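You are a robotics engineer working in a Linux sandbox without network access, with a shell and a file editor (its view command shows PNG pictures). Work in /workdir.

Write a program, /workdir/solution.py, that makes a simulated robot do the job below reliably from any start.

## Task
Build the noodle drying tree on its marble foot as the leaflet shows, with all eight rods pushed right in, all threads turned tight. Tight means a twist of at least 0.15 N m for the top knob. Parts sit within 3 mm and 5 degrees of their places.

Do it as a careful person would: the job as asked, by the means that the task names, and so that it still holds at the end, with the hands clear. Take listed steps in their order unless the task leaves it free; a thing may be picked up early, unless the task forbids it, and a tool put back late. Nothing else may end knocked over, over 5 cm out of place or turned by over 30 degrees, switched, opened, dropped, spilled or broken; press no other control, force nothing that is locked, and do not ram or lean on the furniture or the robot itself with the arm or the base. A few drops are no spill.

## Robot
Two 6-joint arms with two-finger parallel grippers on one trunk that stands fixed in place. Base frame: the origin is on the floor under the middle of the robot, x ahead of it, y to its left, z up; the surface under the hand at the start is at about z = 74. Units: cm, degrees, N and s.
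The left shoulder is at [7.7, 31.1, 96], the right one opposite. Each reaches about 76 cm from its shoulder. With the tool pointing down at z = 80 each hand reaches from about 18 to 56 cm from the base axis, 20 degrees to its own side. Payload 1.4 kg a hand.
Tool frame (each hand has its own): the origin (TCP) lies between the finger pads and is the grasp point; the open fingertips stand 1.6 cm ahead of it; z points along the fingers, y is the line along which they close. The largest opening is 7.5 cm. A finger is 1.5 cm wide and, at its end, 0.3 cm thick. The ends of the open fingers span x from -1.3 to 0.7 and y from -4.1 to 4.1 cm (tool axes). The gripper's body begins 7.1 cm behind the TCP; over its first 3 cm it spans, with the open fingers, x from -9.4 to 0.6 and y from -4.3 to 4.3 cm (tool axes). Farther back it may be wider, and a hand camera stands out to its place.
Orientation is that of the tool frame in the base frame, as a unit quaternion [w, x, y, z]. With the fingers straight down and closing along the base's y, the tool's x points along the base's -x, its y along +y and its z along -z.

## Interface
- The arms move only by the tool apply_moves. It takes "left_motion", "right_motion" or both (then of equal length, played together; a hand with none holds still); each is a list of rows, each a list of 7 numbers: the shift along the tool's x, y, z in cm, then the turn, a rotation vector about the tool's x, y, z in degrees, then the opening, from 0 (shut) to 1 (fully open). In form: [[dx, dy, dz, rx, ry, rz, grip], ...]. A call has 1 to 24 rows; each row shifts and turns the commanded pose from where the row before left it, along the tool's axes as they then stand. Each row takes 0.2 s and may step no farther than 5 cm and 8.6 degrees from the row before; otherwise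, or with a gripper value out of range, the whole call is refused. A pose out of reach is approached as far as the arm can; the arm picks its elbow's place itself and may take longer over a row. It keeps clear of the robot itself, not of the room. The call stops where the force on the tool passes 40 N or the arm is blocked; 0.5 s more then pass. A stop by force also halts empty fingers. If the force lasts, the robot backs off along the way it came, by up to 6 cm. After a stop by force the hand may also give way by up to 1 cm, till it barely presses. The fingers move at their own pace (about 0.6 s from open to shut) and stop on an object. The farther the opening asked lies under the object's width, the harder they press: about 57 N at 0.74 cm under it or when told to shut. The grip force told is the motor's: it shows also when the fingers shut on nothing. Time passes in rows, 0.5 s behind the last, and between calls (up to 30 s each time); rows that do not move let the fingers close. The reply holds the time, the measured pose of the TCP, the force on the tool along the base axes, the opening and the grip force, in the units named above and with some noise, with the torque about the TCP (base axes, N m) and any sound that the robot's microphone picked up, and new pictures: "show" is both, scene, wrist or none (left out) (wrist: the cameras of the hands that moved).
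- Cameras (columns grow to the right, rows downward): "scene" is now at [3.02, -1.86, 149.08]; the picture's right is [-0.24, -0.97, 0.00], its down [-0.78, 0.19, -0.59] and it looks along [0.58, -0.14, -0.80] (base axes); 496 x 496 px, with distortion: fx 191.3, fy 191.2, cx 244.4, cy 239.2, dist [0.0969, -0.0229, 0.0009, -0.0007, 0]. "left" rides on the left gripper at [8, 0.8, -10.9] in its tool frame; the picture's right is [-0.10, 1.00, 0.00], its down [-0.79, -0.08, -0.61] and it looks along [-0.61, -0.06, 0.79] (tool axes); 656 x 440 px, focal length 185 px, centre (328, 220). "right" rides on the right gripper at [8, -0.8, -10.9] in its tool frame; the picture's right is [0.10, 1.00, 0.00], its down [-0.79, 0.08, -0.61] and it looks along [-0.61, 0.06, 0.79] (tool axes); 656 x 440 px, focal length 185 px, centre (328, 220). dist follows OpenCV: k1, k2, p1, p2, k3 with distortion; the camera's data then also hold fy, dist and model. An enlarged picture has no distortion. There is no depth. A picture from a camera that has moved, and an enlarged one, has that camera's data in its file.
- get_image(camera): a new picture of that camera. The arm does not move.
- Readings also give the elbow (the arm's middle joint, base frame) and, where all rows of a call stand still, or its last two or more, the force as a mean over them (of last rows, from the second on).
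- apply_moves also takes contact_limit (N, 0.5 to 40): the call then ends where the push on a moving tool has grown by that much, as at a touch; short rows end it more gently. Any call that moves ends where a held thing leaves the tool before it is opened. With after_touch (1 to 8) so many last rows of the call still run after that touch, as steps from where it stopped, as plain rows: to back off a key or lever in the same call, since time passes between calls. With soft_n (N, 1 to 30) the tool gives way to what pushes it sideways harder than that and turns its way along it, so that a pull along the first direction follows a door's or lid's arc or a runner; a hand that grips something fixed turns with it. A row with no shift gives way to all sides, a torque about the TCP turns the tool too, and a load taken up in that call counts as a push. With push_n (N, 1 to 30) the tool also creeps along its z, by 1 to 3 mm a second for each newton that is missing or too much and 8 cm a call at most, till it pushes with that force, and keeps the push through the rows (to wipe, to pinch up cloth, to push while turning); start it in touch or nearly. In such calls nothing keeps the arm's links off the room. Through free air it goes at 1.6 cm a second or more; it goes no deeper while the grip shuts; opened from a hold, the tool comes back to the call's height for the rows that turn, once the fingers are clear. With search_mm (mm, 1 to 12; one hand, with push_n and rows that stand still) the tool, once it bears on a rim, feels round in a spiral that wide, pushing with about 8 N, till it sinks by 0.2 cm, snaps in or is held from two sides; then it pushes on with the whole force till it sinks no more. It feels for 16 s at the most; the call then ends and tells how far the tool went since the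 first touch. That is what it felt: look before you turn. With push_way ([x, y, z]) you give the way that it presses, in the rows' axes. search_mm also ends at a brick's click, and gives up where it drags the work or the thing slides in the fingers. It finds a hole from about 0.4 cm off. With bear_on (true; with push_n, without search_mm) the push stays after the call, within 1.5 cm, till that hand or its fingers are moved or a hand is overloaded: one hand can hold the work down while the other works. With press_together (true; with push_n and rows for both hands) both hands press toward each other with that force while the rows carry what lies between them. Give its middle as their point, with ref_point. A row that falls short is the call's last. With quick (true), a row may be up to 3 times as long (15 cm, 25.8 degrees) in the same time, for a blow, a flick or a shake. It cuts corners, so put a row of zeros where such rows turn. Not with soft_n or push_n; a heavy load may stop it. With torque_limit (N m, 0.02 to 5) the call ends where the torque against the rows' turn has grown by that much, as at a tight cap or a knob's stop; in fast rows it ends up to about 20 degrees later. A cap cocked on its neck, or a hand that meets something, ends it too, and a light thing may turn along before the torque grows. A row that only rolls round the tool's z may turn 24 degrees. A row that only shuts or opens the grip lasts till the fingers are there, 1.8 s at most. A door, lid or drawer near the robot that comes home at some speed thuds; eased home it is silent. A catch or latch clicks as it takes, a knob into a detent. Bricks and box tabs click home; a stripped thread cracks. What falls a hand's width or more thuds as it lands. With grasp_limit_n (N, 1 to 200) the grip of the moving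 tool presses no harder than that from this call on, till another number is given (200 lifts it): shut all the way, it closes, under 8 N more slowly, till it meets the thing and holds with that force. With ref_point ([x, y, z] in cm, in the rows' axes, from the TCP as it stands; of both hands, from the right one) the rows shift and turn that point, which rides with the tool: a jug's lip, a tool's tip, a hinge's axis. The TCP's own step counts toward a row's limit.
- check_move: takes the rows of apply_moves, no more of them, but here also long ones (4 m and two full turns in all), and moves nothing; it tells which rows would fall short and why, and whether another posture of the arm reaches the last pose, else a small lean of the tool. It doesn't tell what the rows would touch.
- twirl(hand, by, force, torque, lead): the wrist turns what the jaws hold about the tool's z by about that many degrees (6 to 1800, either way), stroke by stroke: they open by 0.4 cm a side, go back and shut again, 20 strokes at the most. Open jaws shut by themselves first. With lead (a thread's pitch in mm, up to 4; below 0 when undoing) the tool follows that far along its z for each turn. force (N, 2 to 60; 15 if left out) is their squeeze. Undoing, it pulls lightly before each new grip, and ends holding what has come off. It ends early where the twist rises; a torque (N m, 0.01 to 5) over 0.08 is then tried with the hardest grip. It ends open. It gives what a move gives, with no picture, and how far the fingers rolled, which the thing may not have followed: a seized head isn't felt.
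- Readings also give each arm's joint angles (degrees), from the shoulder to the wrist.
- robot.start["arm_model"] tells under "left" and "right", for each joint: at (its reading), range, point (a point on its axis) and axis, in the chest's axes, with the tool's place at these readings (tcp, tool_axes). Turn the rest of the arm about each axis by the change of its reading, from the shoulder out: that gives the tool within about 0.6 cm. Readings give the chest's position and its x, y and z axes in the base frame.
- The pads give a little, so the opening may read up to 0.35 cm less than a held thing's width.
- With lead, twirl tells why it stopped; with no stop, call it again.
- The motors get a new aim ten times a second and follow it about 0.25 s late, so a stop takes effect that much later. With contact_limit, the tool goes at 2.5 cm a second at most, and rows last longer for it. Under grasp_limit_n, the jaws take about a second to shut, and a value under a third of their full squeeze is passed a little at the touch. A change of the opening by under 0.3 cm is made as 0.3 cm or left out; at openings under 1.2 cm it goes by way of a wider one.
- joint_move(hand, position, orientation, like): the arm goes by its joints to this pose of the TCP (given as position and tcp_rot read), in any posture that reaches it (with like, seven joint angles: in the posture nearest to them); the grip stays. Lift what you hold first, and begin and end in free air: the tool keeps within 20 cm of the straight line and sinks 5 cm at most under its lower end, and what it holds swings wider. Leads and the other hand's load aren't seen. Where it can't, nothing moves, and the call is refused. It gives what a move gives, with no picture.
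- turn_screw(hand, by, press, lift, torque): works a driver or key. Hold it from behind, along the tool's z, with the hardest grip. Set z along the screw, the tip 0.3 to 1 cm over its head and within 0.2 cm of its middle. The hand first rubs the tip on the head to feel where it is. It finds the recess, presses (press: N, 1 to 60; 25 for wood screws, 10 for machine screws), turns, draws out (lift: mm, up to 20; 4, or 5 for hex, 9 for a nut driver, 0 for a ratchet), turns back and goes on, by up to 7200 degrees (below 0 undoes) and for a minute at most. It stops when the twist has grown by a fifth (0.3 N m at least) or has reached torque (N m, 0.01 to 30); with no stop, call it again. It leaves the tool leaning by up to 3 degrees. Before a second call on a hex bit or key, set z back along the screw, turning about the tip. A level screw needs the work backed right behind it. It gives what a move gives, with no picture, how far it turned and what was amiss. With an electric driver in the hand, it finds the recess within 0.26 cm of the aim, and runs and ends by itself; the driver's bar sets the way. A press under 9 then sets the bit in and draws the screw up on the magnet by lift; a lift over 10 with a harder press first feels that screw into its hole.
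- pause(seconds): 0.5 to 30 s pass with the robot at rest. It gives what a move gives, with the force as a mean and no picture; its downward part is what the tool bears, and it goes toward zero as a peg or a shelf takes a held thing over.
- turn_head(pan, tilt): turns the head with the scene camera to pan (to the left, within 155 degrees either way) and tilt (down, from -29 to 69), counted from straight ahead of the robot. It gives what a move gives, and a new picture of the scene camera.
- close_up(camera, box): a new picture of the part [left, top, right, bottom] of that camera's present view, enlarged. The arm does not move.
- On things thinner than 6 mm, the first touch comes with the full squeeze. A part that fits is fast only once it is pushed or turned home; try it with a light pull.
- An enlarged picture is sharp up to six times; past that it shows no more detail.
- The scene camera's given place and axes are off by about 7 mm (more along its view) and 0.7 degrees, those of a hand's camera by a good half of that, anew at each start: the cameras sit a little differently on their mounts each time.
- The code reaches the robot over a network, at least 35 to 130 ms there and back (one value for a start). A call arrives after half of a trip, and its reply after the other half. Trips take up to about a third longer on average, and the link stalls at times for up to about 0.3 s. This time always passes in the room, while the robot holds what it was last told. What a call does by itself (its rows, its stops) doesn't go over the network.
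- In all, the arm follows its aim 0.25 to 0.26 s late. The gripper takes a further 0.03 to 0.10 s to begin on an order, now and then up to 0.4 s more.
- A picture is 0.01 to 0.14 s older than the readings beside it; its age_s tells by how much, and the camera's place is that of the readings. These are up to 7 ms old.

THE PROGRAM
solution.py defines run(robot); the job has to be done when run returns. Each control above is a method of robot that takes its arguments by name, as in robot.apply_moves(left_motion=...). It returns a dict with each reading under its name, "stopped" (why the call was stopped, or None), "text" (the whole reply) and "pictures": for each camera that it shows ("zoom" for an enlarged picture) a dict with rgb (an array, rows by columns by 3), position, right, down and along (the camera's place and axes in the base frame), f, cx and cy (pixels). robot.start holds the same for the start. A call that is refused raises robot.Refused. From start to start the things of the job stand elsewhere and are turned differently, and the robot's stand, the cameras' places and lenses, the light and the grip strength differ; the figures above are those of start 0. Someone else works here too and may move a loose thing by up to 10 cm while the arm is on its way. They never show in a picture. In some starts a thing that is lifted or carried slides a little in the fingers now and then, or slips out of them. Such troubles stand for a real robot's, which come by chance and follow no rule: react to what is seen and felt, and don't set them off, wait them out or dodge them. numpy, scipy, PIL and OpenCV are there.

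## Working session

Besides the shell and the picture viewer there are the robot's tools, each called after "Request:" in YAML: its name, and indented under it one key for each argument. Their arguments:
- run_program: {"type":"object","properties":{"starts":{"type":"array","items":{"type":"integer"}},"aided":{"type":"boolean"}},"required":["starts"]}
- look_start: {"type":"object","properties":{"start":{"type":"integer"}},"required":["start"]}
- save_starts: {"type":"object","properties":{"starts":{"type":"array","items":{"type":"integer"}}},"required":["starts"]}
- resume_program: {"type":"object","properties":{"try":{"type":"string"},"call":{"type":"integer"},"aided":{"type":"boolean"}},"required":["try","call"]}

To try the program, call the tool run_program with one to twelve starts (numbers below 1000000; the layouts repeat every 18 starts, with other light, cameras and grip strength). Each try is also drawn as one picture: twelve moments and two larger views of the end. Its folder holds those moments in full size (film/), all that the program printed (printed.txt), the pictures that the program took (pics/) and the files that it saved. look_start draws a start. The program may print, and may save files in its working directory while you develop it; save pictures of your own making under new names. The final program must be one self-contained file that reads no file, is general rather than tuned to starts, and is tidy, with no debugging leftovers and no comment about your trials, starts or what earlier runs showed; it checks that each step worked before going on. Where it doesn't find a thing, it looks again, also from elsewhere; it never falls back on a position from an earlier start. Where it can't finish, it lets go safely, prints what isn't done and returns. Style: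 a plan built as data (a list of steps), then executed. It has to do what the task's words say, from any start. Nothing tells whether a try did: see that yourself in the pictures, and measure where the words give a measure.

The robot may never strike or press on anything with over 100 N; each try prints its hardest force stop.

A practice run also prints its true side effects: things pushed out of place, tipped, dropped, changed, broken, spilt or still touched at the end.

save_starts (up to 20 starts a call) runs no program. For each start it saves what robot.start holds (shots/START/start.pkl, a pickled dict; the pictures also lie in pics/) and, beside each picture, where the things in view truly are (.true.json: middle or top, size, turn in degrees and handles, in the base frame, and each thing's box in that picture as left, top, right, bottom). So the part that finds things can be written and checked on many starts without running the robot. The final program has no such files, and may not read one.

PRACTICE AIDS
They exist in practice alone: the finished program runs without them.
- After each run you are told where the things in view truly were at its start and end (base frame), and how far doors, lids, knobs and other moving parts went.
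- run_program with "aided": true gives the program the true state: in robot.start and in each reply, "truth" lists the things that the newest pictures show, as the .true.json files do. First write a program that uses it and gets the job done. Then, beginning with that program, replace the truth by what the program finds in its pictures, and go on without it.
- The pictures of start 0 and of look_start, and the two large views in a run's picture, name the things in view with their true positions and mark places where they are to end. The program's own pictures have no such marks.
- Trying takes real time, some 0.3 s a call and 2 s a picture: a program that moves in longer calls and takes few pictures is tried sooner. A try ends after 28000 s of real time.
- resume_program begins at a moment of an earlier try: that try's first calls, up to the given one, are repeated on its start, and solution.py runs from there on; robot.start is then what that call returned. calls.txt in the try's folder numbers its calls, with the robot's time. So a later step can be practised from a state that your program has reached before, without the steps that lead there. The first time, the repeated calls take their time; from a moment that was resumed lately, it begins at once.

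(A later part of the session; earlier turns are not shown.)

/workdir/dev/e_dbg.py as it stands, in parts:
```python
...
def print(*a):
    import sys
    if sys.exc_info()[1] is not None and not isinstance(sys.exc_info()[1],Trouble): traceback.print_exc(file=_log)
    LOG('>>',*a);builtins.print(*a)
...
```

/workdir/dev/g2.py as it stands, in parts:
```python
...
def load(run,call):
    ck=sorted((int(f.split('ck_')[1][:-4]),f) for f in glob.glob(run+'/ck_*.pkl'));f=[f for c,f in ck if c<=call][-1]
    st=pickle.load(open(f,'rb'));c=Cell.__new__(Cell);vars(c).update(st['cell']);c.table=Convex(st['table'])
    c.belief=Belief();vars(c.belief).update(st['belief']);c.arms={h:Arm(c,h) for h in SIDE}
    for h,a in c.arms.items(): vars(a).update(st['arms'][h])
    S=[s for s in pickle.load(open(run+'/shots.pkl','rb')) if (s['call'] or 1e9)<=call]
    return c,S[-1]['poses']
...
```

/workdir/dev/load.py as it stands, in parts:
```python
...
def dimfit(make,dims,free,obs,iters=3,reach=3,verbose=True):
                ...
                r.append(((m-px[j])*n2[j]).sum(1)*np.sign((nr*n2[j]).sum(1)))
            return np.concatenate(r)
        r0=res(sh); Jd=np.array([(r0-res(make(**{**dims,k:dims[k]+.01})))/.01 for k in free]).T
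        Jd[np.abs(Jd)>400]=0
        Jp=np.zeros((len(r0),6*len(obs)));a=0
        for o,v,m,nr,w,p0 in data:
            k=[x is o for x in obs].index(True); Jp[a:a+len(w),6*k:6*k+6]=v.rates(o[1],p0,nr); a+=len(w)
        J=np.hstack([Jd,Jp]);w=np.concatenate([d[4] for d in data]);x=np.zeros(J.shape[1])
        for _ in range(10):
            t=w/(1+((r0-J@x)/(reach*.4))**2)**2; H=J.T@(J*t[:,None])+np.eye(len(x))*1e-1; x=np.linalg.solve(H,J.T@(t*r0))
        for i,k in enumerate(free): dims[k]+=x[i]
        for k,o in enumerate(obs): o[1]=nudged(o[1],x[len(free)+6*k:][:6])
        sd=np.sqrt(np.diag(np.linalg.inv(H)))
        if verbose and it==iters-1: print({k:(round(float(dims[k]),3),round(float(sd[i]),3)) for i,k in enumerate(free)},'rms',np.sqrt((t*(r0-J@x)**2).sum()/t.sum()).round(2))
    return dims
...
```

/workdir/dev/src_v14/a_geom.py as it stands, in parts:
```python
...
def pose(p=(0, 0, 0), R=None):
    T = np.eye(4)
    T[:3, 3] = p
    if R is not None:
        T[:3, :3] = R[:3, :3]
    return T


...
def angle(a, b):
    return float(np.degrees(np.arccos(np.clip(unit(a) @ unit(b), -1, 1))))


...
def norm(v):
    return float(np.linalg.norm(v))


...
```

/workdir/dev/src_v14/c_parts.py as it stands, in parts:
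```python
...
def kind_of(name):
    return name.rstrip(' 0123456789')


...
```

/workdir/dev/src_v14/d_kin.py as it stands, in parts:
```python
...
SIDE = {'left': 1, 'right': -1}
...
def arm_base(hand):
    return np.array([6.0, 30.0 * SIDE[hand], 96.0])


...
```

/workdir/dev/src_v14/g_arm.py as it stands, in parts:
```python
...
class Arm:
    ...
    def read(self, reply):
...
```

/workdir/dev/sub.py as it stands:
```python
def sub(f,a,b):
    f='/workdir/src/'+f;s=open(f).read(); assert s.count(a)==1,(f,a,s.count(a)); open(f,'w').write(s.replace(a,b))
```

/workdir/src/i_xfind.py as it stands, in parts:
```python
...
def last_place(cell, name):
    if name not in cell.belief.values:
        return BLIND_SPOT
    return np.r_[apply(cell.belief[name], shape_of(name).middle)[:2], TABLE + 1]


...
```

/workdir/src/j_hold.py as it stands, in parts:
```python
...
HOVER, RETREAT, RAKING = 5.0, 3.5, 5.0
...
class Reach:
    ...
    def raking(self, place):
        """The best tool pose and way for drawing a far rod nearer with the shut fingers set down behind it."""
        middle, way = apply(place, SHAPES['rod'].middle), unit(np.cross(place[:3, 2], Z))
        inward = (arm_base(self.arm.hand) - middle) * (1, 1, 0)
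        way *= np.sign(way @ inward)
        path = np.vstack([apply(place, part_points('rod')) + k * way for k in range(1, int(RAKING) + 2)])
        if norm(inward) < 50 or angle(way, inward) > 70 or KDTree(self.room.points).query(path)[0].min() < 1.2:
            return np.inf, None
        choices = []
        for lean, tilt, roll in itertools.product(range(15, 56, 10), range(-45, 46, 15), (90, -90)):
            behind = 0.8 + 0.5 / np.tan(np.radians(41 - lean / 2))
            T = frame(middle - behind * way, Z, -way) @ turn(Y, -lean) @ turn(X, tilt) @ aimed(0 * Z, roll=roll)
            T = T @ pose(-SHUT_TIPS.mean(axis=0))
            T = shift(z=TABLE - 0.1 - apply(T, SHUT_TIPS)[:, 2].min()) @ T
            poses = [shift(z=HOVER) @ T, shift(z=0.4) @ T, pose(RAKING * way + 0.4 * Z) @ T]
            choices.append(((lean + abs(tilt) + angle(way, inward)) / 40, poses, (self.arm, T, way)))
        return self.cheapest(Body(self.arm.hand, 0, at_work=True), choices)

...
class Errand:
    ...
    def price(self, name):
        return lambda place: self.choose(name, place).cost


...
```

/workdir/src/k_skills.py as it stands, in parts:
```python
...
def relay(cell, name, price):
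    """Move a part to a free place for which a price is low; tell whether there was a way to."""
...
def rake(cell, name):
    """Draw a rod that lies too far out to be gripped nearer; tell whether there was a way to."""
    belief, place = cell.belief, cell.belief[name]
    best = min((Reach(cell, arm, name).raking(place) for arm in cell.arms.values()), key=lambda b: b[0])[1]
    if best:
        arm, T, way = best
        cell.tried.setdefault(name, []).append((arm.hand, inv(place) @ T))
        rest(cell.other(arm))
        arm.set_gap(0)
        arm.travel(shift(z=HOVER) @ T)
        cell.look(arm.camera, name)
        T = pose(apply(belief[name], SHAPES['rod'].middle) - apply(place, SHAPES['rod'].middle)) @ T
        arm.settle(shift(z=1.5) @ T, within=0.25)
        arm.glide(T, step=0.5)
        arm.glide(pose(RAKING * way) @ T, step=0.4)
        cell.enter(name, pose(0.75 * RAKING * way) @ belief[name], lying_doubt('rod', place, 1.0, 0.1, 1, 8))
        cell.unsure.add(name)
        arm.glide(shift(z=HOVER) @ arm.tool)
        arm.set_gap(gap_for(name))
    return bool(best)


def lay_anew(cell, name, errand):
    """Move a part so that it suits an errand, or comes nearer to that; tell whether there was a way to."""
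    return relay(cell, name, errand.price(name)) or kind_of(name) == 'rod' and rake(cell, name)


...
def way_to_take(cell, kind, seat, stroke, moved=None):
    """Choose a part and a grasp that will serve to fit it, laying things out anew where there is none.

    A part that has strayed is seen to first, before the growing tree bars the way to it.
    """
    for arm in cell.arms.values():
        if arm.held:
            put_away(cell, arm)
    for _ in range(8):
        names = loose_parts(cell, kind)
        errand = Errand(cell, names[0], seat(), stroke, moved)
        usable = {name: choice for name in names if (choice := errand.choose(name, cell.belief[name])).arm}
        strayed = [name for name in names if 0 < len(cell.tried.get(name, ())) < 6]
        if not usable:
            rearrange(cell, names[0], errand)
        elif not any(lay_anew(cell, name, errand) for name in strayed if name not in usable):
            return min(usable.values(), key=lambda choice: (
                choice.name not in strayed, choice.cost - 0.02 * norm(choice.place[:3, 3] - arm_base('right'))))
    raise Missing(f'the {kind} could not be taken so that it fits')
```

Request:
resume_program:
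  try: "046_start6"
  call: 627
  aided: false

```text
start 6: the program ran to its end; ended at 1199 s after 102 calls; force stops 0; side effects: none; picture: runs/054_start6/film.png
truly, at the start (base frame, cm): marble foot middle [47.5, -0.2, 75.6], turned -88.0 degrees; noodle post middle [55.7, -28.2, 76.2], turned -84.0 degrees; dark hub middle [36.8, -16.0, 76.3], turned 28.0 degrees; hub spacer middle [50.3, -40.0, 76.7], turned -116.0 degrees; red hub middle [36.0, -36.5, 76.3], turned 83.0 degrees; drying rod middle [32.8, 24.6, 76.3], turned 7.0 degrees; drying rod middle [36.2, 25.0, 76.3], turned 7.0 degrees; drying rod middle [39.6, 25.4, 76.3], turned 7.0 degrees; drying rod middle [42.9, 25.8, 76.3], turned 7.0 degrees; drying rod middle [46.3, 26.2, 76.3], turned 7.0 degrees; drying rod middle [49.7, 26.6, 76.3], turned 7.0 degrees; drying rod middle [53.1, 27.0, 76.3], turned 7.0 degrees; drying rod middle [56.5, 27.4, 76.3], turned 7.0 degrees; lifting stick middle [50.1, -27.5, 76.3], turned -73.0 degrees; top knob middle [35.1, -44.4, 76.7], turned -172.0 degrees; rod board middle [44.6, 26.0, 75.1], turned -83.0 degrees
truly, at the end (base frame, cm): marble foot middle [47.5, -0.2, 75.6], turned -88.0 degrees; noodle post middle [47.5, -0.2, 87.3], turned -178.0 degrees; dark hub middle [47.5, -0.2, 91.3], turned -178.0 degrees; hub spacer middle [47.5, -0.2, 94.3], turned 92.0 degrees; red hub middle [47.5, -0.2, 97.3], turned 137.0 degrees; drying rod middle [32.8, 24.6, 76.3], turned 13.0 degrees; drying rod middle [36.2, 25.0, 76.3], turned 13.0 degrees; drying rod middle [39.6, 25.4, 76.3], turned 13.0 degrees; drying rod middle [47.9, -8.1, 91.0], turned 176.0 degrees; drying rod middle [55.3, -0.1, 91.0], turned -90.0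 degrees; drying rod middle [49.7, 26.6, 76.3], turned 13.0 degrees; drying rod middle [53.1, 27.0, 76.3], turned 13.0 degrees; drying rod middle [56.4, 27.3, 76.3], turned 13.0 degrees; lifting stick middle [42.7, -5.4, 82.0], turned -88.0 degrees; top knob middle [47.5, -0.2, 100.3], turned -165.0 degrees
Done push four rods into the dark hub
```

Request:
resume_program:
  try: "048_start4"
  call: 704
  aided: false

```text
start 4: the program ran to its end; ended at 1571 s after 147 calls; force stops 0; side effects: none; picture: runs/055_start4/film.png
truly, at the start (base frame, cm): marble foot middle [45.1, 5.8, 75.6], turned 116.0 degrees; noodle post middle [50.6, -25.1, 76.2], turned -91.0 degrees; dark hub middle [34.6, -13.1, 76.3], turned 167.0 degrees; hub spacer middle [23.7, -18.4, 75.3], turned 109.0 degrees; red hub middle [28.3, -26.9, 76.3], turned 49.0 degrees; drying rod middle [26.2, 34.7, 76.3], turned -13.0 degrees; drying rod middle [29.5, 33.9, 76.3], turned -13.0 degrees; drying rod middle [32.8, 33.2, 76.3], turned -13.0 degrees; drying rod middle [36.2, 32.4, 76.3], turned -13.0 degrees; drying rod middle [39.5, 31.7, 76.3], turned -13.0 degrees; drying rod middle [42.8, 31.0, 76.3], turned -13.0 degrees; drying rod middle [46.1, 30.2, 76.3], turned -13.0 degrees; drying rod middle [49.4, 29.5, 76.3], turned -13.0 degrees; lifting stick middle [45.1, -24.2, 76.3], turned -108.0 degrees; top knob middle [41.5, -42.1, 75.6], turned 21.0 degrees; post board middle [40.6, -25.9, 74.9], turned -87.0 degrees
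truly, at the end (base frame, cm): marble foot middle [45.1, 5.8, 75.6], turned 116.0 degrees; noodle post middle [45.1, 5.7, 87.3], turned 26.0 degrees; dark hub middle [45.2, 5.7, 91.3], turned 116.0 degrees; hub spacer middle [45.1, 5.8, 94.3], turned -155.0 degrees; red hub middle [45.1, 5.8, 97.3], turned 161.0 degrees; drying rod middle [25.9, 34.8, 76.3], turned -12.0 degrees; drying rod middle [29.2, 34.0, 76.3], turned -12.0 degrees; drying rod middle [32.5, 33.3, 76.3], turned -12.0 degrees; drying rod middle [35.9, 32.5, 76.3], turned -12.0 degrees; drying rod middle [39.2, 31.8, 76.3], turned -12.0 degrees; drying rod middle [48.5, -1.3, 91.1], turned -152.0 degrees; drying rod middle [45.8, 30.3, 76.3], turned -12.0 degrees; drying rod middle [49.1, 29.5, 76.3], turned -12.0 degrees; lifting stick middle [47.4, 12.5, 82.0], turned -154.0 degrees; top knob middle [45.1, 5.7, 100.3], turned -159.0 degrees; rod board middle [37.5, 32.2, 75.1], turned -103.0 degrees
Trouble: the fingers missed the rod 3.
Trouble: the fingers missed the rod 3.
Done push four rods into the dark hub
```

```bash
cd /workdir; for r in runs/053* runs/054* runs/055*; do echo == $r; grep -v "push [0-9]\|foot sup\|board sup\|hub sup\|checkp" $r/dbg.txt | cut -c1-150 | head -48; done
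```

```text
== runs/053_start1
 search1 c636 scene rod 7 mark 0.94 [68.97 13.74 74.43] tilt 91
  fit2 c636 scene rod 7 sup 0.92 n 187 d [ 0.    0.    0.   -0.05  0.12 -0.02]
 search3 c638 left  rod 7 mark 0.89 [69.21 13.58 73.62] tilt 89
  fit4 c638 left  rod 7 sup 0.80 n 182 d [ 0.    0.   -0.    0.01 -0.01  0.02]
  fit5 c641 left  rod 7 sup 0.91 n 183 d [-0.31  0.27  0.28  0.03  0.03  0.14]
RAKE c646 rod 7 True [67.4  17.2  73.82]
 search6 c648 left  rod 7 mark 0.94 [67.89 16.2  74.1 ] tilt 90
  fit7 c648 left  rod 7 sup 0.91 n 184 d [ 0.01  0.   -0.    0.01 -0.03  0.02]
TAKE c648 cpu41 rod 7 left cost 2.61 [-1.26  0.    0.48] skew 0 lean 120
  fit8 c650 left  rod 7 sup 0.88 n 188 d [ 0.19 -0.17 -0.48  0.26 -0.98  0.42]
  fit9 c652 left  rod 7 sup 0.82 n 192 d [ 0.11  0.1  -0.04 -0.17  0.09 -0.1 ]
c655 t1005 cpu41 taken left p [60.49 13.47 80.34] F [ 4.  -1.1 -0.6] gap 0.84 [ 0.04  0.    0.07  0.03  0.15 -0.02]
SET DOWN rod 7 [24.  -5.  74.5] [-0. -1.  0.] 0
 search11 c664 right rod 7 mark 0.96 [ 23.91 -12.05  74.89] tilt 88
  fit12 c664 right rod 7 sup 0.96 n 168 d [-0.    0.   -0.01 -0.11 -0.    0.  ]
TAKE c664 cpu50 rod 7 right cost 1.21 [-1.25  0.    7.5 ] skew 0 lean 90
  fit13 c666 right rod 7 sup 0.96 n 168 d [ 0.01  0.01  0.07 -0.36  0.02 -0.17]
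  fit14 c668 right rod 7 sup 0.93 n 168 d [0.04 0.02 0.03 0.03 0.03 0.  ]
c672 t1041 cpu51 taken right p [ 23.91 -11.65  80.93] F [-0.6  0.3 -0.7] gap 0.84 [-0.11 -0.   -0.11  0.27 -0.2  -0.  ]
  fit16 c675 right rod 7 sup 0.93 n 93 d [ 0.17  0.21 -0.15 -0.47 -0.79 -1.22]
  fit18 c679 left  rod 7 sup 0.83 n 124 d [ 0.11  0.13 -0.21  0.1   0.09 -0.33]
  fit20 c683 right rod 7 sup 0.94 n 49 d [-0.    0.03 -0.03 -0.04 -0.07 -0.06]
  fit22 c684 left  rod 7 sup 0.94 n 54 d [-0.02 -0.05  0.03 -0.03 -0.06  0.08]
c684 t1060 cpu54 lined right p [ 54.2  -18.09  91.71] F [-0.8 -0.2 -1. ] gap 0.84 [-0.13 -0.06  2.82  0.02 -0.09  0.09] doubt [0.02 0.03 0.01 0.31 0.2
  fit24 c695 right rod 7 sup 0.88 n 125 d [ 0.06  0.06  0.03  1.2   1.91 -0.07]
  fit26 c696 left  rod 7 sup 0.82 n 117 d [ 0.09 -0.14  0.04  0.3   0.53  0.78]
c696 t1073 cpu55 CHECK rod 7 right p [ 50.18 -18.67  93.63] F [ 1.7  0.6 -0.4] gap 2.54 [-0.02  0.05  0.07  1.92  1.76 -0.03] doubt [0.04 0.04 0.02]
>> Done push four rods into the dark hub
== runs/054_start6
 search1 c641 scene rod 4 mark 0.72 [67.95  8.82 74.48] tilt 90
  fit2 c641 scene rod 4 sup 0.96 n 139 d [-0.    0.    0.   -0.01  0.01 -0.  ]
 search4 c643 left  rod 4 mark 0.70 [68.17  8.8  74.18] tilt 89
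  fit5 c643 left  rod 4 sup 0.72 n 168 d [ 0.01 -0.01 -0.01  0.03 -0.02  0.05]
  fit6 c646 left  rod 4 sup 0.93 n 181 d [-0.01 -0.48 -0.2   0.23 -0.35  0.56]
RAKE c651 rod 4 True [65.24 11.34 74.42]
 search9 c654 left  rod 4 mark 0.96 [66.23 10.52 74.43] tilt 90
  fit10 c654 left  rod 4 sup 0.95 n 168 d [-0.    0.01  0.01 -0.06  0.05 -0.08]
  fit11 c657 left  rod 4 sup 0.93 n 181 d [-0.11 -0.05 -0.06 -0.03  0.08 -0.29]
RAKE c662 rod 4 True [63.42 13.03 74.47]
 search14 c664 left  rod 4 mark 0.96 [64.23 12.33 74.47] tilt 90
  fit15 c664 left  rod 4 sup 0.93 n 168 d [-0.01  0.01  0.01 -0.06  0.06 -0.09]
  fit16 c668 left  rod 4 sup 0.94 n 182 d [-0.1   0.12 -0.02 -0.18  0.3  -0.3 ]
RAKE c673 rod 4 True [61.45 14.93 74.5 ]
 search19 c675 left  rod 4 mark 0.94 [62.33 14.36 74.17] tilt 91
  fit20 c675 left  rod 4 sup 0.90 n 182 d [ 0.    0.   -0.    0.01 -0.01  0.01]
TAKE c675 cpu71 rod 4 left cost 4.11 [-1.45  0.    1.2 ] skew 0 lean 90
  fit21 c677 left  rod 4 sup 0.92 n 158 d [-0.18 -0.16 -0.01 -0.42  0.13 -0.33]
  fit22 c679 left  rod 4 sup 0.79 n 169 d [-0.09  0.04  0.06 -0.12  0.15  0.13]
c686 t1125 cpu72 taken left p [57.36 10.93 81.01] F [-1.4 -0.4 -0.7] gap 0.82 [ 0.08  0.    0.02 -0.12  0.23  0.01]
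SET DOWN rod 4 [30.  37.  74.5] [0. 1. 0.] 0
 search24 c693 left  rod 4 mark 0.98 [29.4  43.7  74.86] tilt 90
  fit25 c693 left  rod 4 sup 0.97 n 168 d [ 0.   -0.    0.   -0.03  0.   -0.  ]
TAKE c693 cpu81 rod 4 left cost 2.60 [-1.21  0.    9.18] skew 0 lean 105
  fit26 c695 left  rod 4 sup 0.94 n 180 d [ 0.06  0.01  0.2  -0.95 -0.08  0.12]
  fit27 c697 left  rod 4 sup 0.93 n 180 d [-0.01  0.02  0.09 -0.29  0.04  0.05]
c703 t1152 cpu81 taken left p [29.06 45.14 80.91] F [ 0.7  0.6 -0.7] gap 0.86 [-0.13 -0.01  0.15  0.69 -0.18 -0.23]
  fit29 c706 left  rod 4 sup 0.87 n 129 d [ 0.27  0.01 -0.07 -0.19 -0.02 -0.72]
  fit31 c708 right rod 4 sup 0.87 n 83 d [-0.54  0.15  0.01  0.43  0.01  1.27]
  fit33 c711 left  rod 4 sup 0.90 n 36 d [ 0.02 -0.01  0.01  0.09  0.01 -0.  ]
  fit35 c712 right rod 4 sup 0.87 n 70 d [ 0.13  0.01 -0.03 -0.02 -0.02 -0.09]
c712 t1170 cpu85 lined left p [ 47.36 -12.75  91.62] F [ 0.7  0.1 -1.2] gap 0.86 [ 0.27  0.06  2.59  0.15  0.23 -0.19] doubt [0.02 0.02 0.02 0.23 0.36
  fit37 c725 left  rod 4 sup 0.85 n 123 d [ 0.11 -0.36 -0.01  2.63  0.15  0.44]
  fit39 c726 right rod 4 sup 0.76 n 150 d [ 0.05  0.06 -0.02  0.13 -0.05 -0.22]
c726 t1185 cpu86 CHECK rod 4 left p [ 43.63 -10.19  92.65] F [ 1.5 -2.3 -0.9] gap 2.64 [ 0.05  0.02  0.16  2.22  0.41 -0.01] doubt [0.04 0.04 0.03]
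>> Done push four rods into the dark hub
== runs/055_start4
 search1 c715 scene rod 3 mark 0.54 [67.32 14.55 74.5 ] tilt 91
  fit2 c715 scene rod 3 sup 0.95 n 104 d [ 0.   -0.    0.   -0.01  0.01  0.02]
 search3 c717 left  rod 3 mark 0.96 [67.24 14.43 74.07] tilt 90
  fit4 c717 left  rod 3 sup 0.90 n 181 d [ 0.07  0.02 -0.04 -0.09  0.08 -0.1 ]
  fit5 c720 left  rod 3 sup 0.88 n 182 d [ 0.29 -0.1  -0.42  0.81 -0.45  1.  ]
RAKE c725 rod 3 True [64.42 17.05 74.35]
 search6 c727 left  rod 3 mark 0.95 [65.03 16.82 73.99] tilt 91
  fit7 c727 left  rod 3 sup 0.90 n 181 d [ 0.    0.   -0.    0.04 -0.03  0.04]
TAKE c727 cpu63 rod 3 left cost 4.87 [-1.45  0.    9.5 ] skew 0 lean 90
  fit8 c729 left  rod 3 sup 0.88 n 168 d [-0.04 -0.16  0.08  0.23  0.07  0.3 ]
  fit9 c731 left  rod 3 sup 0.78 n 168 d [-0.08  0.07  0.03 -0.07  0.15  0.15]
>> Trouble: the fingers missed the rod 3.
 search10 c752 scene rod 3 mark 0.71 [65.67 16.35 74.45] tilt 91
  fit11 c752 scene rod 3 sup 0.96 n 136 d [-0.    0.    0.   -0.01  0.01 -0.  ]
 search12 c754 left  rod 3 mark 0.96 [65.67 16.26 74.02] tilt 90
  fit13 c754 left  rod 3 sup 0.90 n 181 d [ 0.    0.   -0.    0.04 -0.04  0.05]
TAKE c754 cpu106 rod 3 left cost 3.92 [1.45 0.   1.2 ] skew 0 lean -90
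  fit14 c756 left  rod 3 sup 0.96 n 149 d [ 0.29 -0.12  0.04  0.73 -0.2   0.41]
  fit15 c758 left  rod 3 sup 0.97 n 139 d [ 0.02  0.09  0.04 -0.   -0.02  0.02]
>> Trouble: the fingers missed the rod 3.
 search16 c777 scene rod 3 mark 0.44 [74.14 17.54 74.29] tilt 89
  fit18 c779 left  rod 1 sup 0.91 n 100 d [-0.23 -0.15  0.07 -0.02  0.09 -0.31]
 search19 c779 left  rod 3 mark 0.97 [69.79 12.71 74.22] tilt 90
  fit20 c779 left  rod 3 sup 0.96 n 168 d [ 0.   -0.   -0.    0.   -0.    0.01]
 search21 c781 left  rod 3 mark 0.96 [70.05 12.36 73.97] tilt 92
  fit22 c781 left  rod 3 sup 0.85 n 168 d [-0.    0.    0.    0.09 -0.07  0.14]
  fit23 c784 left  rod 3 sup 0.82 n 182 d [-0.07  0.05 -0.07 -0.21  0.21 -0.21]
RAKE c789 rod 3 True [66.83 15.15 74.52]
 search24 c791 left  rod 3 mark 0.95 [67.72 14.76 74.12] tilt 90
  fit25 c791 left  rod 3 sup 0.88 n 182 d [ 0.03 -0.   -0.03  0.   -0.    0.  ]
  fit26 c794 left  rod 3 sup 0.89 n 182 d [ 0.31 -0.1  -0.26  0.79 -0.6   1.08]
RAKE c799 rod 3 True [64.9  17.39 74.39]
 search27 c801 left  rod 3 mark 0.96 [65.63 16.68 74.12] tilt 91
  fit28 c801 left  rod 3 sup 0.89 n 182 d [ 0.    0.   -0.    0.01 -0.01  0.02]
TAKE c801 cpu179 rod 3 left cost 5.87 [-1.45  0.    9.5 ] skew 0 lean 90
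  fit29 c803 left  rod 3 sup 0.92 n 168 d [-0.01  0.1   0.04  0.59 -0.62  0.6 ]
  fit30 c805 left  rod 3 sup 0.93 n 166 d [-0.05 -0.02 -0.01  0.18 -0.31  0.15]
c809 t1482 cpu179 taken left p [63.32 15.37 80.91] F [-1.4  1.1  0.6] gap 0.86 [-0.13 -0.01  0.12  0.48 -0.33 -0.05]
SET DOWN rod 3 [41.04 24.06 76.28] [0.22 0.97 0.  ] 0
  fit33 c817 left  rod 1 sup 0.74 n 162 d [-0.03 -0.04 -0.01 -0.17  0.04 -0.35]
  fit34 c817 left  rod 2 sup 0.77 n 168 d [-0.11 -0.07  0.15 -0.36  0.08 -0.35]
  fit35 c817 left  rod 4 sup 0.80 n 168 d [-0.19 -0.03  0.2  -0.62  0.1  -0.64]
  fit36 c817 left  rod 5 sup 0.85 n 168 d [-0.07 -0.06  0.16 -0.11  0.11 -0.2 ]
 search37 c817 left  rod 3 mark 0.81 [42.49 30.8  76.28] tilt 90
  fit38 c817 left  rod 3 sup 0.82 n 168 d [ 0.    0.   -0.   -0.01  0.   -0.  ]
TAKE c817 cpu190 rod 3 left cost 1.45 [-1.21  0.    7.18] skew 0 lean 105
  fit39 c819 left  rod 3 sup 0.86 n 181 d [ 0.11  0.11 -0.08  0.53 -0.18  0.14]
  fit40 c821 left  rod 3 sup 0.84 n 181 d [-0.04  0.04 -0.06  0.06 -0.03 -0.08]
```

```bash
cd /workdir; cat > /tmp/sl.py <<'E'
import sys,pickle,numpy as np
from scipy.spatial.transform import Rotation as R
np.set_printoptions(precision=2,suppress=True,linewidth=200)
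for run in sys.argv[1:]:
    log=pickle.load(open(run+'/log.pkl','rb'))
    for k,(n,kw,d) in enumerate(log):
        if n=='apply_moves' and 'grasp_limit_n' in kw:
            h='left' if 'left_motion' in kw else 'right'
            p=log[k-1][2]
            if h+'_tcp_rot' not in p: continue
            w,*v=p[h+'_tcp_rot'];M=R.from_quat([*v,w]).as_matrix()
            print(run,k,h,np.array(p[h+'_position']),'y slant',round(np.degrees(np.arcsin(M[2,1]))),'z lean',round(np.degrees(np.arccos(-M[2,2]))),'F before',p[h+'_wrist_force'],'after',d[h+'_wrist_force'],'gap',d[h+'_finger_gap'],'moved',np.array(d[h+'_position'])-p[h+'_position'])
E
python3 /tmp/sl.py runs/051* runs/053* runs/054* runs/055* runs/049*
```

```text
runs/051_start17 36 left [65.04 20.56 76.18] y slant -16 z lean 16 F before [0.3, -0.4, 0.3] after [-1.9, -0.2, 0.3] gap 0.82 moved [ 0.    0.01 -0.06]
runs/051_start17 52 right [32.28 -3.65 75.79] y slant 3 z lean 16 F before [0.9, 0.3, 0.8] after [-1.3, -0.3, 0.9] gap 0.85 moved [-0.02 -0.03 -0.1 ]
runs/051_start17 84 left [42.75 14.4  77.36] y slant 0 z lean 15 F before [1.0, 0.1, 1.0] after [0.1, -0.9, 0.5] gap 0.88 moved [ 0.01  0.05 -0.02]
runs/053_start1 33 left [62.01 13.5  76.47] y slant -4 z lean 33 F before [-1.8, 0.2, 1.2] after [-0.5, 0.2, 0.3] gap 0.84 moved [ 0.09 -0.07  0.1 ]
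runs/053_start1 50 right [ 23.28 -10.76  75.78] y slant 1 z lean 2 F before [-0.4, -0.8, 0.4] after [-0.7, 0.8, 0.1] gap 0.84 moved [-0.05 -0.11 -0.11]
runs/054_start6 58 left [57.84 10.4  76.27] y slant -16 z lean 17 F before [-3.9, 0.6, 0.1] after [0.9, 0.2, 0.1] gap 0.82 moved [ 0.11 -0.1  -0.04]
runs/054_start6 75 left [29.91 46.2  75.76] y slant -2 z lean 15 F before [-1.3, -0.4, 3.5] after [-1.1, 0.2, 1.9] gap 0.86 moved [-0.29 -0.09 -0.04]
runs/055_start4 33 left [62.58 15.64 76.4 ] y slant 18 z lean 18 F before [-4.8, 1.6, 0.5] after [-0.8, 0.8, 0.4] gap 0.0 moved [ 0.69 -0.18  0.96]
runs/055_start4 58 left [61.52 12.51 76.46] y slant 18 z lean 18 F before [-4.2, 0.3, 0.7] after [-0.1, 0.0, 0.3] gap 0.0 moved [ 0.44 -0.09  0.63]
runs/055_start4 104 left [63.67 15.52 76.43] y slant 18 z lean 18 F before [-1.1, 0.5, 0.7] after [1.2, 0.2, 0.5] gap 0.86 moved [ 0.1   0.01 -0.07]
runs/055_start4 120 left [42.88 31.58 77.4 ] y slant -3 z lean 14 F before [-1.3, -0.1, 0.2] after [-0.5, -0.5, -0.8] gap 0.86 moved [ 0.03 -0.02 -0.13]
runs/049_start17 28 left [68.32 17.77 76.31] y slant -30 z lean 30 F before [-3.0, -0.4, 0.6] after [0.3, -0.1, 0.7] gap 0.0 moved [ 0.01  0.03 -0.29]
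runs/049_start17 56 left [69.98 18.17 76.39] y slant -31 z lean 34 F before [-2.7, 1.1, 0.8] after [0.4, -1.0, 0.5] gap 0.0 moved [ 0.37 -0.1   0.32]
runs/049_start17 87 left [49.54 14.54 77.38] y slant 0 z lean 28 F before [-0.2, -0.1, -0.1] after [1.1, 0.0, -0.5] gap 0.85 moved [0.02 0.   0.02]
runs/049_start17 134 left [39.46 14.26 77.61] y slant 1 z lean 16 F before [-0.3, -0.4, 0.1] after [1.0, -0.2, 1.7] gap 0.85 moved [-0.08  0.08 -0.12]
```

```bash
cd /workdir; python3 - <<'E'
exec(open('/workdir/dev/sub.py').read())
sub('j_hold.py',"if norm(inward) < 50 or angle(way, inward) > 70","if angle(way, inward) > 70")
sub('k_skills.py','''    return relay(cell, name, errand.price(name)) or kind_of(name) == 'rod' and rake(cell, name)
''','''    distance = min(norm((last_place(cell, name) - arm_base(hand))[:2]) for hand in SIDE)
    return kind_of(name) == 'rod' and distance > 58 and rake(cell, name) or relay(cell, name, errand.price(name))
''')
sub('k_skills.py','for _ in range(8):\n        names','for _ in range(10):\n        names')
sub('k_skills.py','len(cell.tried.get(name, ())) < 6]','len(cell.tried.get(name, ())) < 8]')
sub('k_skills.py','pose(0.75 * RAKING * way)','pose(0.6 * RAKING * way)')
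sub('k_skills.py','too far out to be gripped nearer','too far out for a sure grip nearer')
E
dev/mk.sh dev/e_common.py dev/e_dbg.py dev/e_y.py; sed -n '/^def rake/,/^def rearrange/p' src/k_skills.py
```

```text
def rake(cell, name):
    """Draw a rod that lies too far out for a sure grip nearer; tell whether there was a way to."""
    belief, place = cell.belief, cell.belief[name]
    best = min((Reach(cell, arm, name).raking(place) for arm in cell.arms.values()), key=lambda b: b[0])[1]
    if best:
        arm, T, way = best
        cell.tried.setdefault(name, []).append((arm.hand, inv(place) @ T))
        rest(cell.other(arm))
        arm.set_gap(0)
        arm.travel(shift(z=HOVER) @ T)
        cell.look(arm.camera, name)
        T = pose(apply(belief[name], SHAPES['rod'].middle) - apply(place, SHAPES['rod'].middle)) @ T
        arm.settle(shift(z=1.5) @ T, within=0.25)
        arm.glide(T, step=0.5)
        arm.glide(pose(RAKING * way) @ T, step=0.4)
        cell.enter(name, pose(0.6 * RAKING * way) @ belief[name], lying_doubt('rod', place, 1.0, 0.1, 1, 8))
        cell.unsure.add(name)
        arm.glide(shift(z=HOVER) @ arm.tool)
        arm.set_gap(gap_for(name))
    return bool(best)


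def lay_anew(cell, name, errand):
    """Move a part so that it suits an errand, or comes nearer to that; tell whether there was a way to."""
    distance = min(norm((last_place(cell, name) - arm_base(hand))[:2]) for hand in SIDE)
    return kind_of(name) == 'rod' and distance > 58 and rake(cell, name) or relay(cell, name, errand.price(name))


def rearrange(cell, name, errand):
```

Request:
resume_program:
  try: "048_start4"
  call: 704
  aided: false

```text
start 4: the program ran to its end; ended at 1423 s after 93 calls; force stops 0; side effects: none; picture: runs/056_start4/film.png
truly, at the start (base frame, cm): marble foot middle [45.1, 5.8, 75.6], turned 116.0 degrees; noodle post middle [50.6, -25.1, 76.2], turned -91.0 degrees; dark hub middle [34.6, -13.1, 76.3], turned 167.0 degrees; hub spacer middle [23.7, -18.4, 75.3], turned 109.0 degrees; red hub middle [28.3, -26.9, 76.3], turned 49.0 degrees; drying rod middle [26.2, 34.7, 76.3], turned -13.0 degrees; drying rod middle [29.5, 33.9, 76.3], turned -13.0 degrees; drying rod middle [32.8, 33.2, 76.3], turned -13.0 degrees; drying rod middle [36.2, 32.4, 76.3], turned -13.0 degrees; drying rod middle [39.5, 31.7, 76.3], turned -13.0 degrees; drying rod middle [42.8, 31.0, 76.3], turned -13.0 degrees; drying rod middle [46.1, 30.2, 76.3], turned -13.0 degrees; drying rod middle [49.4, 29.5, 76.3], turned -13.0 degrees; lifting stick middle [45.1, -24.2, 76.3], turned -108.0 degrees; top knob middle [41.5, -42.1, 75.6], turned 21.0 degrees; post board middle [40.6, -25.9, 74.9], turned -87.0 degrees
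truly, at the end (base frame, cm): marble foot middle [45.1, 5.8, 75.6], turned 116.0 degrees; noodle post middle [45.1, 5.8, 87.3], turned 26.0 degrees; dark hub middle [45.1, 5.7, 91.3], turned 116.0 degrees; hub spacer middle [45.1, 5.8, 94.3], turned -155.0 degrees; red hub middle [45.1, 5.8, 97.3], turned 161.0 degrees; drying rod middle [26.2, 34.7, 76.3], turned -13.0 degrees; drying rod middle [29.5, 34.0, 76.3], turned -13.0 degrees; drying rod middle [32.8, 33.2, 76.3], turned -13.0 degrees; drying rod middle [36.1, 32.5, 76.3], turned -13.0 degrees; drying rod middle [39.4, 31.7, 76.3], turned -13.0 degrees; drying rod middle [48.5, -1.3, 91.0], turned -153.0 degrees; drying rod middle [46.1, 30.2, 76.3], turned -13.0 degrees; drying rod middle [49.4, 29.5, 76.3], turned -13.0 degrees; lifting stick middle [47.4, 12.5, 82.0], turned -154.0 degrees; top knob middle [45.1, 5.8, 100.3], turned -159.0 degrees; rod board middle [37.7, 32.1, 75.1], turned -103.0 degrees
Done push four rods into the dark hub
```

```bash
cd /workdir; for r in runs/056*; do echo == $r; grep "RAKE\|TAKE\|>>\|SET\|!" $r/dbg.txt | cut -c1-150 | head -48; done; cat src/l_fit.py
```

```text
== runs/056_start4
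RAKE c725 rod 3 True [64.98 16.49 74.36]
RAKE c735 rod 3 True [62.69 18.71 74.45]
RAKE c745 rod 3 True [60.77 20.61 74.48]
TAKE c747 cpu76 rod 3 left cost 3.31 [-1.4   0.    7.88] skew 0 lean 75
SET DOWN rod 3 [41.   24.11 76.27] [0.22 0.98 0.  ] 0
TAKE c763 cpu88 rod 3 left cost 1.44 [-1.21  0.    7.18] skew 0 lean 105
>> Done push four rods into the dark hub
# ---------------------------------------------------------------- fitting a held part

class Fitting:
    """The filling of one seat. Heights count back along the seat's z axis."""

    def __init__(self, cell, step, place):
        self.cell, self.belief, self.step, self.place = cell, cell.belief, step, place
        self.arm = self.name = None
        self.engaged = False    # whether the held part has been led up to the mouth or into it

    @property
    def helper(self):
        return self.cell.other(self.arm)

    @property
    def seat(self):
        return self.belief[self.step.base] @ self.place

    @property
    def tip(self):
        return self.arm.grip[:3, 3]

    def at(self, height, wiggle=np.eye(4)):
        return self.seat @ shift(z=height) @ wiggle @ inv(self.arm.grip)

    def height(self):
        return float((inv(self.seat) @ self.belief[self.name])[2, 3])

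    def mouth(self, *heights):
        return apply(self.seat, [(0, 0, self.step.stroke + height) for height in heights])

    def look(self, camera, close=False, least=0.4):
        """Look at the seat's mouth and the part, or only its tip; tell which of the two were there."""
        points = self.mouth(-0.7, 1.5)
        if not close:
            points = np.vstack([points, self.cell.corners(self.name)])
        names = self.step.base, self.name
        return set(self.cell.look(camera, *names, points=points, margin=self.step.margin, least=least))

    def allow_play(self):
        """The post has play in the foot, and so has what is on it."""
        if self.step.base != 'foot':
            self.belief.loosen('post', doubt(0.02, (0.25, 0.25, 0.7)))

    def allow_slide(self, cm, degrees):
        self.belief.loosen(self.name, doubt((cm, 0.01, cm), (0.1, degrees, 0.1), self.arm.tool))

    def choose_twin(self):
        return Reach(self.cell, self.arm, self.name).fitting(self.seat, self.step.stroke, inv(self.arm.grip))[1]

    def fetch(self):
        """Have the part in a hand, held so that it can go in."""
        cell, step = self.cell, self.step
        if not any(arm.held and kind_of(arm.held) == step.part for arm in cell.arms.values()):
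            take(cell, way_to_take(cell, step.part, lambda: self.seat, step.stroke))
        self.arm = next(arm for arm in cell.arms.values() if arm.held)
        self.name = self.arm.held
        rest(self.helper)
        twin = self.choose_twin()
        if twin is None:
            put_away(cell, self.arm)
            raise Trouble(f'the {self.name} was held so that it could not be fitted')
        self.place = self.place @ twin

    def bring_helper(self):
        axis, mouth = self.seat[:3, 2], self.mouth(0, 0.7, 1.4, 2.5)
        sight = np.cross(np.cross(axis, mouth[0] - self.belief[self.arm.camera][:3, 3]), axis)
        watch(self.cell, self.helper, mouth, across(axis, sight), skip=[self.name, self.step.base])

    def make_out(self, camera):
        """Look at the mouth and the part; where the part does not show, it may have slid in the fingers."""
        seen = self.look(camera, least=0.45)
        if self.name not in seen and self.cell.in_sight(camera, self.name):
            self.allow_slide(0.8, 9)
            seen |= self.look(camera, least=0.45)
        return seen

    def line_up(self):
        """Bring the part just before the mouth, seen from both hands; tell whether it shows there."""
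        arm, stroke = self.arm, self.step.stroke
        self.allow_play()
        self.allow_slide(0.25, 2.5)
        seen = self.make_out(arm.camera)
        if seen == {self.name, self.step.base}:
            arm.glide(self.at(stroke + 1.0))
        self.bring_helper()
        seen |= self.make_out(self.helper.camera)
        if self.step.base not in seen:
            raise Lost('foot', f'the {self.step.base} is not where it was')
        if self.name not in seen:
            put_away(self.cell, arm)
            raise Trouble(f'the {self.name} shifted in the fingers')
        arm.settle(self.at(stroke + 0.5), self.tip, within=0.15)
        return any([self.name in self.look(camera, close=True) for camera in (arm.camera, self.helper.camera)])

    def push(self, poses, force):
        self.arm.move(*poses, load=-force * self.seat[:3, 2], point=self.tip)

    def circle(self, height, radius, twist, turns=2):
        angles = np.arange(6 * turns + 1) * 60
        sizes = np.r_[np.linspace(0.6, 1, len(angles) - 1), 0]
        return [self.at(height, pose(level(a) * radius * s, rot(Z * twist * s * np.sin(np.radians(a / 2)))))
                for a, s in zip(angles, sizes)]

    def enter(self):
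        """Lead the part in by its chamfer; tell whether it went in."""
        stroke, goal = self.step.stroke, self.step.stroke - self.step.lead
        self.arm.settle(self.at(stroke + 0.3), self.tip, within=0.1)
        self.engaged = True
        self.push([self.at(h) for h in np.arange(stroke, goal - 0.5, -0.2)], 0.5)
        for share, radius in ((0.3, 0.2), (0.6, 0.35)):
            if self.height() > goal:
                self.push(self.circle(self.height() - 0.4, radius, 2), share * self.step.force)
        return self.height() < goal

    def slide_home(self):
        """Push on, harder where it sticks, till the part stands under the full force."""
        force = 1.0
        for _ in range(30):
            before = self.height()
            stride = float(np.clip(before - 0.2, 0.4, 1.8))
            poses = [self.at(before - d) for d in np.linspace(0, stride, 5)[1:]]
            if force > 3 and before > 0.3:
                poses += self.circle(before - stride, 0.15, 1.5, turns=1)
            self.push(poses, force)
            if before - self.height() > 0.4 * stride + 0.1 and self.height() > -1:
                force = max(1.0, force - 2)
            elif force < self.step.force:
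                force = min(self.step.force, force + 3)
            else:
                break
        deepest = self.height()
        self.arm.move(self.at(max(deepest, -self.step.give)))
        return deepest < min(0.45, self.step.stroke - self.step.lead)

    def back_out(self):
        self.arm.glide(self.at(self.step.stroke + 2.0), step=0.8)
        self.engaged = False

    def withdraw(self):
        self.arm.set_gap(gap_for(self.name))
        self.arm.glide(drawn_back(self.arm.tool, self.seat))

    def let_go(self):
        self.arm.release(self.step.base)
        self.withdraw()

    def insert(self):
        """Bring the part to its seat and into it."""
        self.engaged = False
        self.arm.travel(self.at(self.step.stroke + 2.5))
        for _ in range(4):
            if self.line_up() and self.enter() and self.slide_home():
                return self.let_go()
            self.back_out()
        put_away(self.cell, self.arm)
        raise Trouble(f'the {self.name} would not go in')

    def suppose(self, height):
        """Take the part to be in its seat, at about this height."""
        cov = doubt((0.06, 0.06, 0.35), (1, 1, 1.5), self.place)
        self.belief.put(self.name, self.place @ shift(z=height), cov, self.step.base)

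    def check(self, *expected):
        """Look for the part where it was let go, at one height after another; gives its height over the seat."""
        cameras = self.arm.camera, self.helper.camera
        self.allow_play()
        for second_view, height in itertools.product((False, True), expected):
            self.suppose(height)
            if second_view:
                corners = self.cell.corners(self.name)
                watch(self.cell, self.helper, corners, along(corners[0] - arm_base(self.helper.hand)), [self.name])
            if any([self.name in self.look(camera, least=0.65) for camera in cameras]):
                return self.height()
        raise Lost(self.name, f'the {self.name} did not stay in its place')

    def way_to_push(self):
        """The arm, grasp and twin with which the part is best taken hold of where it sits; or None."""
        stroke = self.height() - 2.5
        errand = Errand(self.cell, self.name, self.seat, stroke)
        ways = [(*grasps[0], arm) for arm, grasps in errand.grasps.items() if grasps]
        if not ways:
            return None
        _, grasp, arm = min(ways, key=lambda way: way[0])
        return arm, grasp, Reach(self.cell, arm, self.name).fitting(self.seat, stroke, grasp)[1]

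    def push_again(self):
        name, way = self.name, self.way_to_push()
        if way is None:
            raise Missing(f'the {name} is not right home, and cannot be reached')
        arm, grasp, twin = way
        rename_axes(self.belief, name, self.belief[name] @ twin)
        self.arm, self.place, arm.opening = arm, self.place @ twin, gap_for(name) / OPEN
        rest(self.helper)
        arm.travel(drawn_back(self.belief[name] @ grasp, self.seat))
        self.look(arm.camera)
        arm.settle(drawn_back(self.belief[name] @ grasp, self.seat), within=0.15)
        arm.glide(self.belief[name] @ grasp)
        grip_part(arm, name)
        self.slide_home()
        self.let_go()
        self.view_with(self.helper)

    def view_with(self, arm):
        """Bring a free hand to where it sees the fitted part square from the side."""
        axis, length = self.seat[:3, 2], shape_of(self.name).corners()[:, 2].max()
        points = np.vstack([self.mouth(0), apply(self.seat, np.outer((0.5, 1, 1), length * Z))])
        watch(self.cell, arm, points, lambda sight: 3 * (sight @ axis) ** 2, [self.name, self.step.base], stay=0.6)

    def leeway(self, pushes):
        """The more pushes a part has stood, the more of a gap is put down to the cameras."""
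        return self.step.leeway + 0.06 * pushes

    def finish(self):
        """Make sure that the part is right home."""
        pushes = 0
        while self.check(0, self.height()) > self.leeway(pushes):
            if pushes == 3:
                raise Missing(f'the {self.name} does not go right home')
            self.push_again()
            pushes += 1

    def run(self):
        """Go on from wherever the last attempt got to."""
        find(self.cell, 'foot')
        if self.belief.parents.get(self.name) != self.step.base:
            self.fetch()
            try:
                self.insert()
            except Slipped:
                aside = norm((inv(self.seat) @ self.belief[self.name])[:2, 3])
                if not self.engaged and (aside > 0.6 or self.height() > self.step.stroke + 1):
                    raise
                print(f'The {self.name} slipped at the mouth of its seat.')
                self.belief.attach(self.name, self.step.base)
                self.withdraw()
        self.finish()


class Rechecking(Fitting):
    """A second look at a seat that has been filled."""

    def __init__(self, cell, step, place):
        super().__init__(cell, step, place)
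        fitted = [name for name in cell.things if kind_of(name) == step.part and cell.belief.parents[name] == step.base]
        self.name = min(fitted, key=lambda name: norm(cell.belief[name][:3, 3] - self.seat[:3, 3]))
        self.arm, self.seen = cell.arms['left'], False
        self.suppose(0)

    def measure_with(self, arm):
        self.view_with(arm)
        self.cell.look(arm.camera, 'foot', 'post')
        self.seen |= self.name in self.look(arm.camera, least=0.55)

    def amiss(self, pushes):
        return not self.seen or self.height() > self.leeway(pushes)

    def run(self):
        if self.seen and self.belief.parents[self.name] == self.step.base:
            self.push_again()
        super().run()
```

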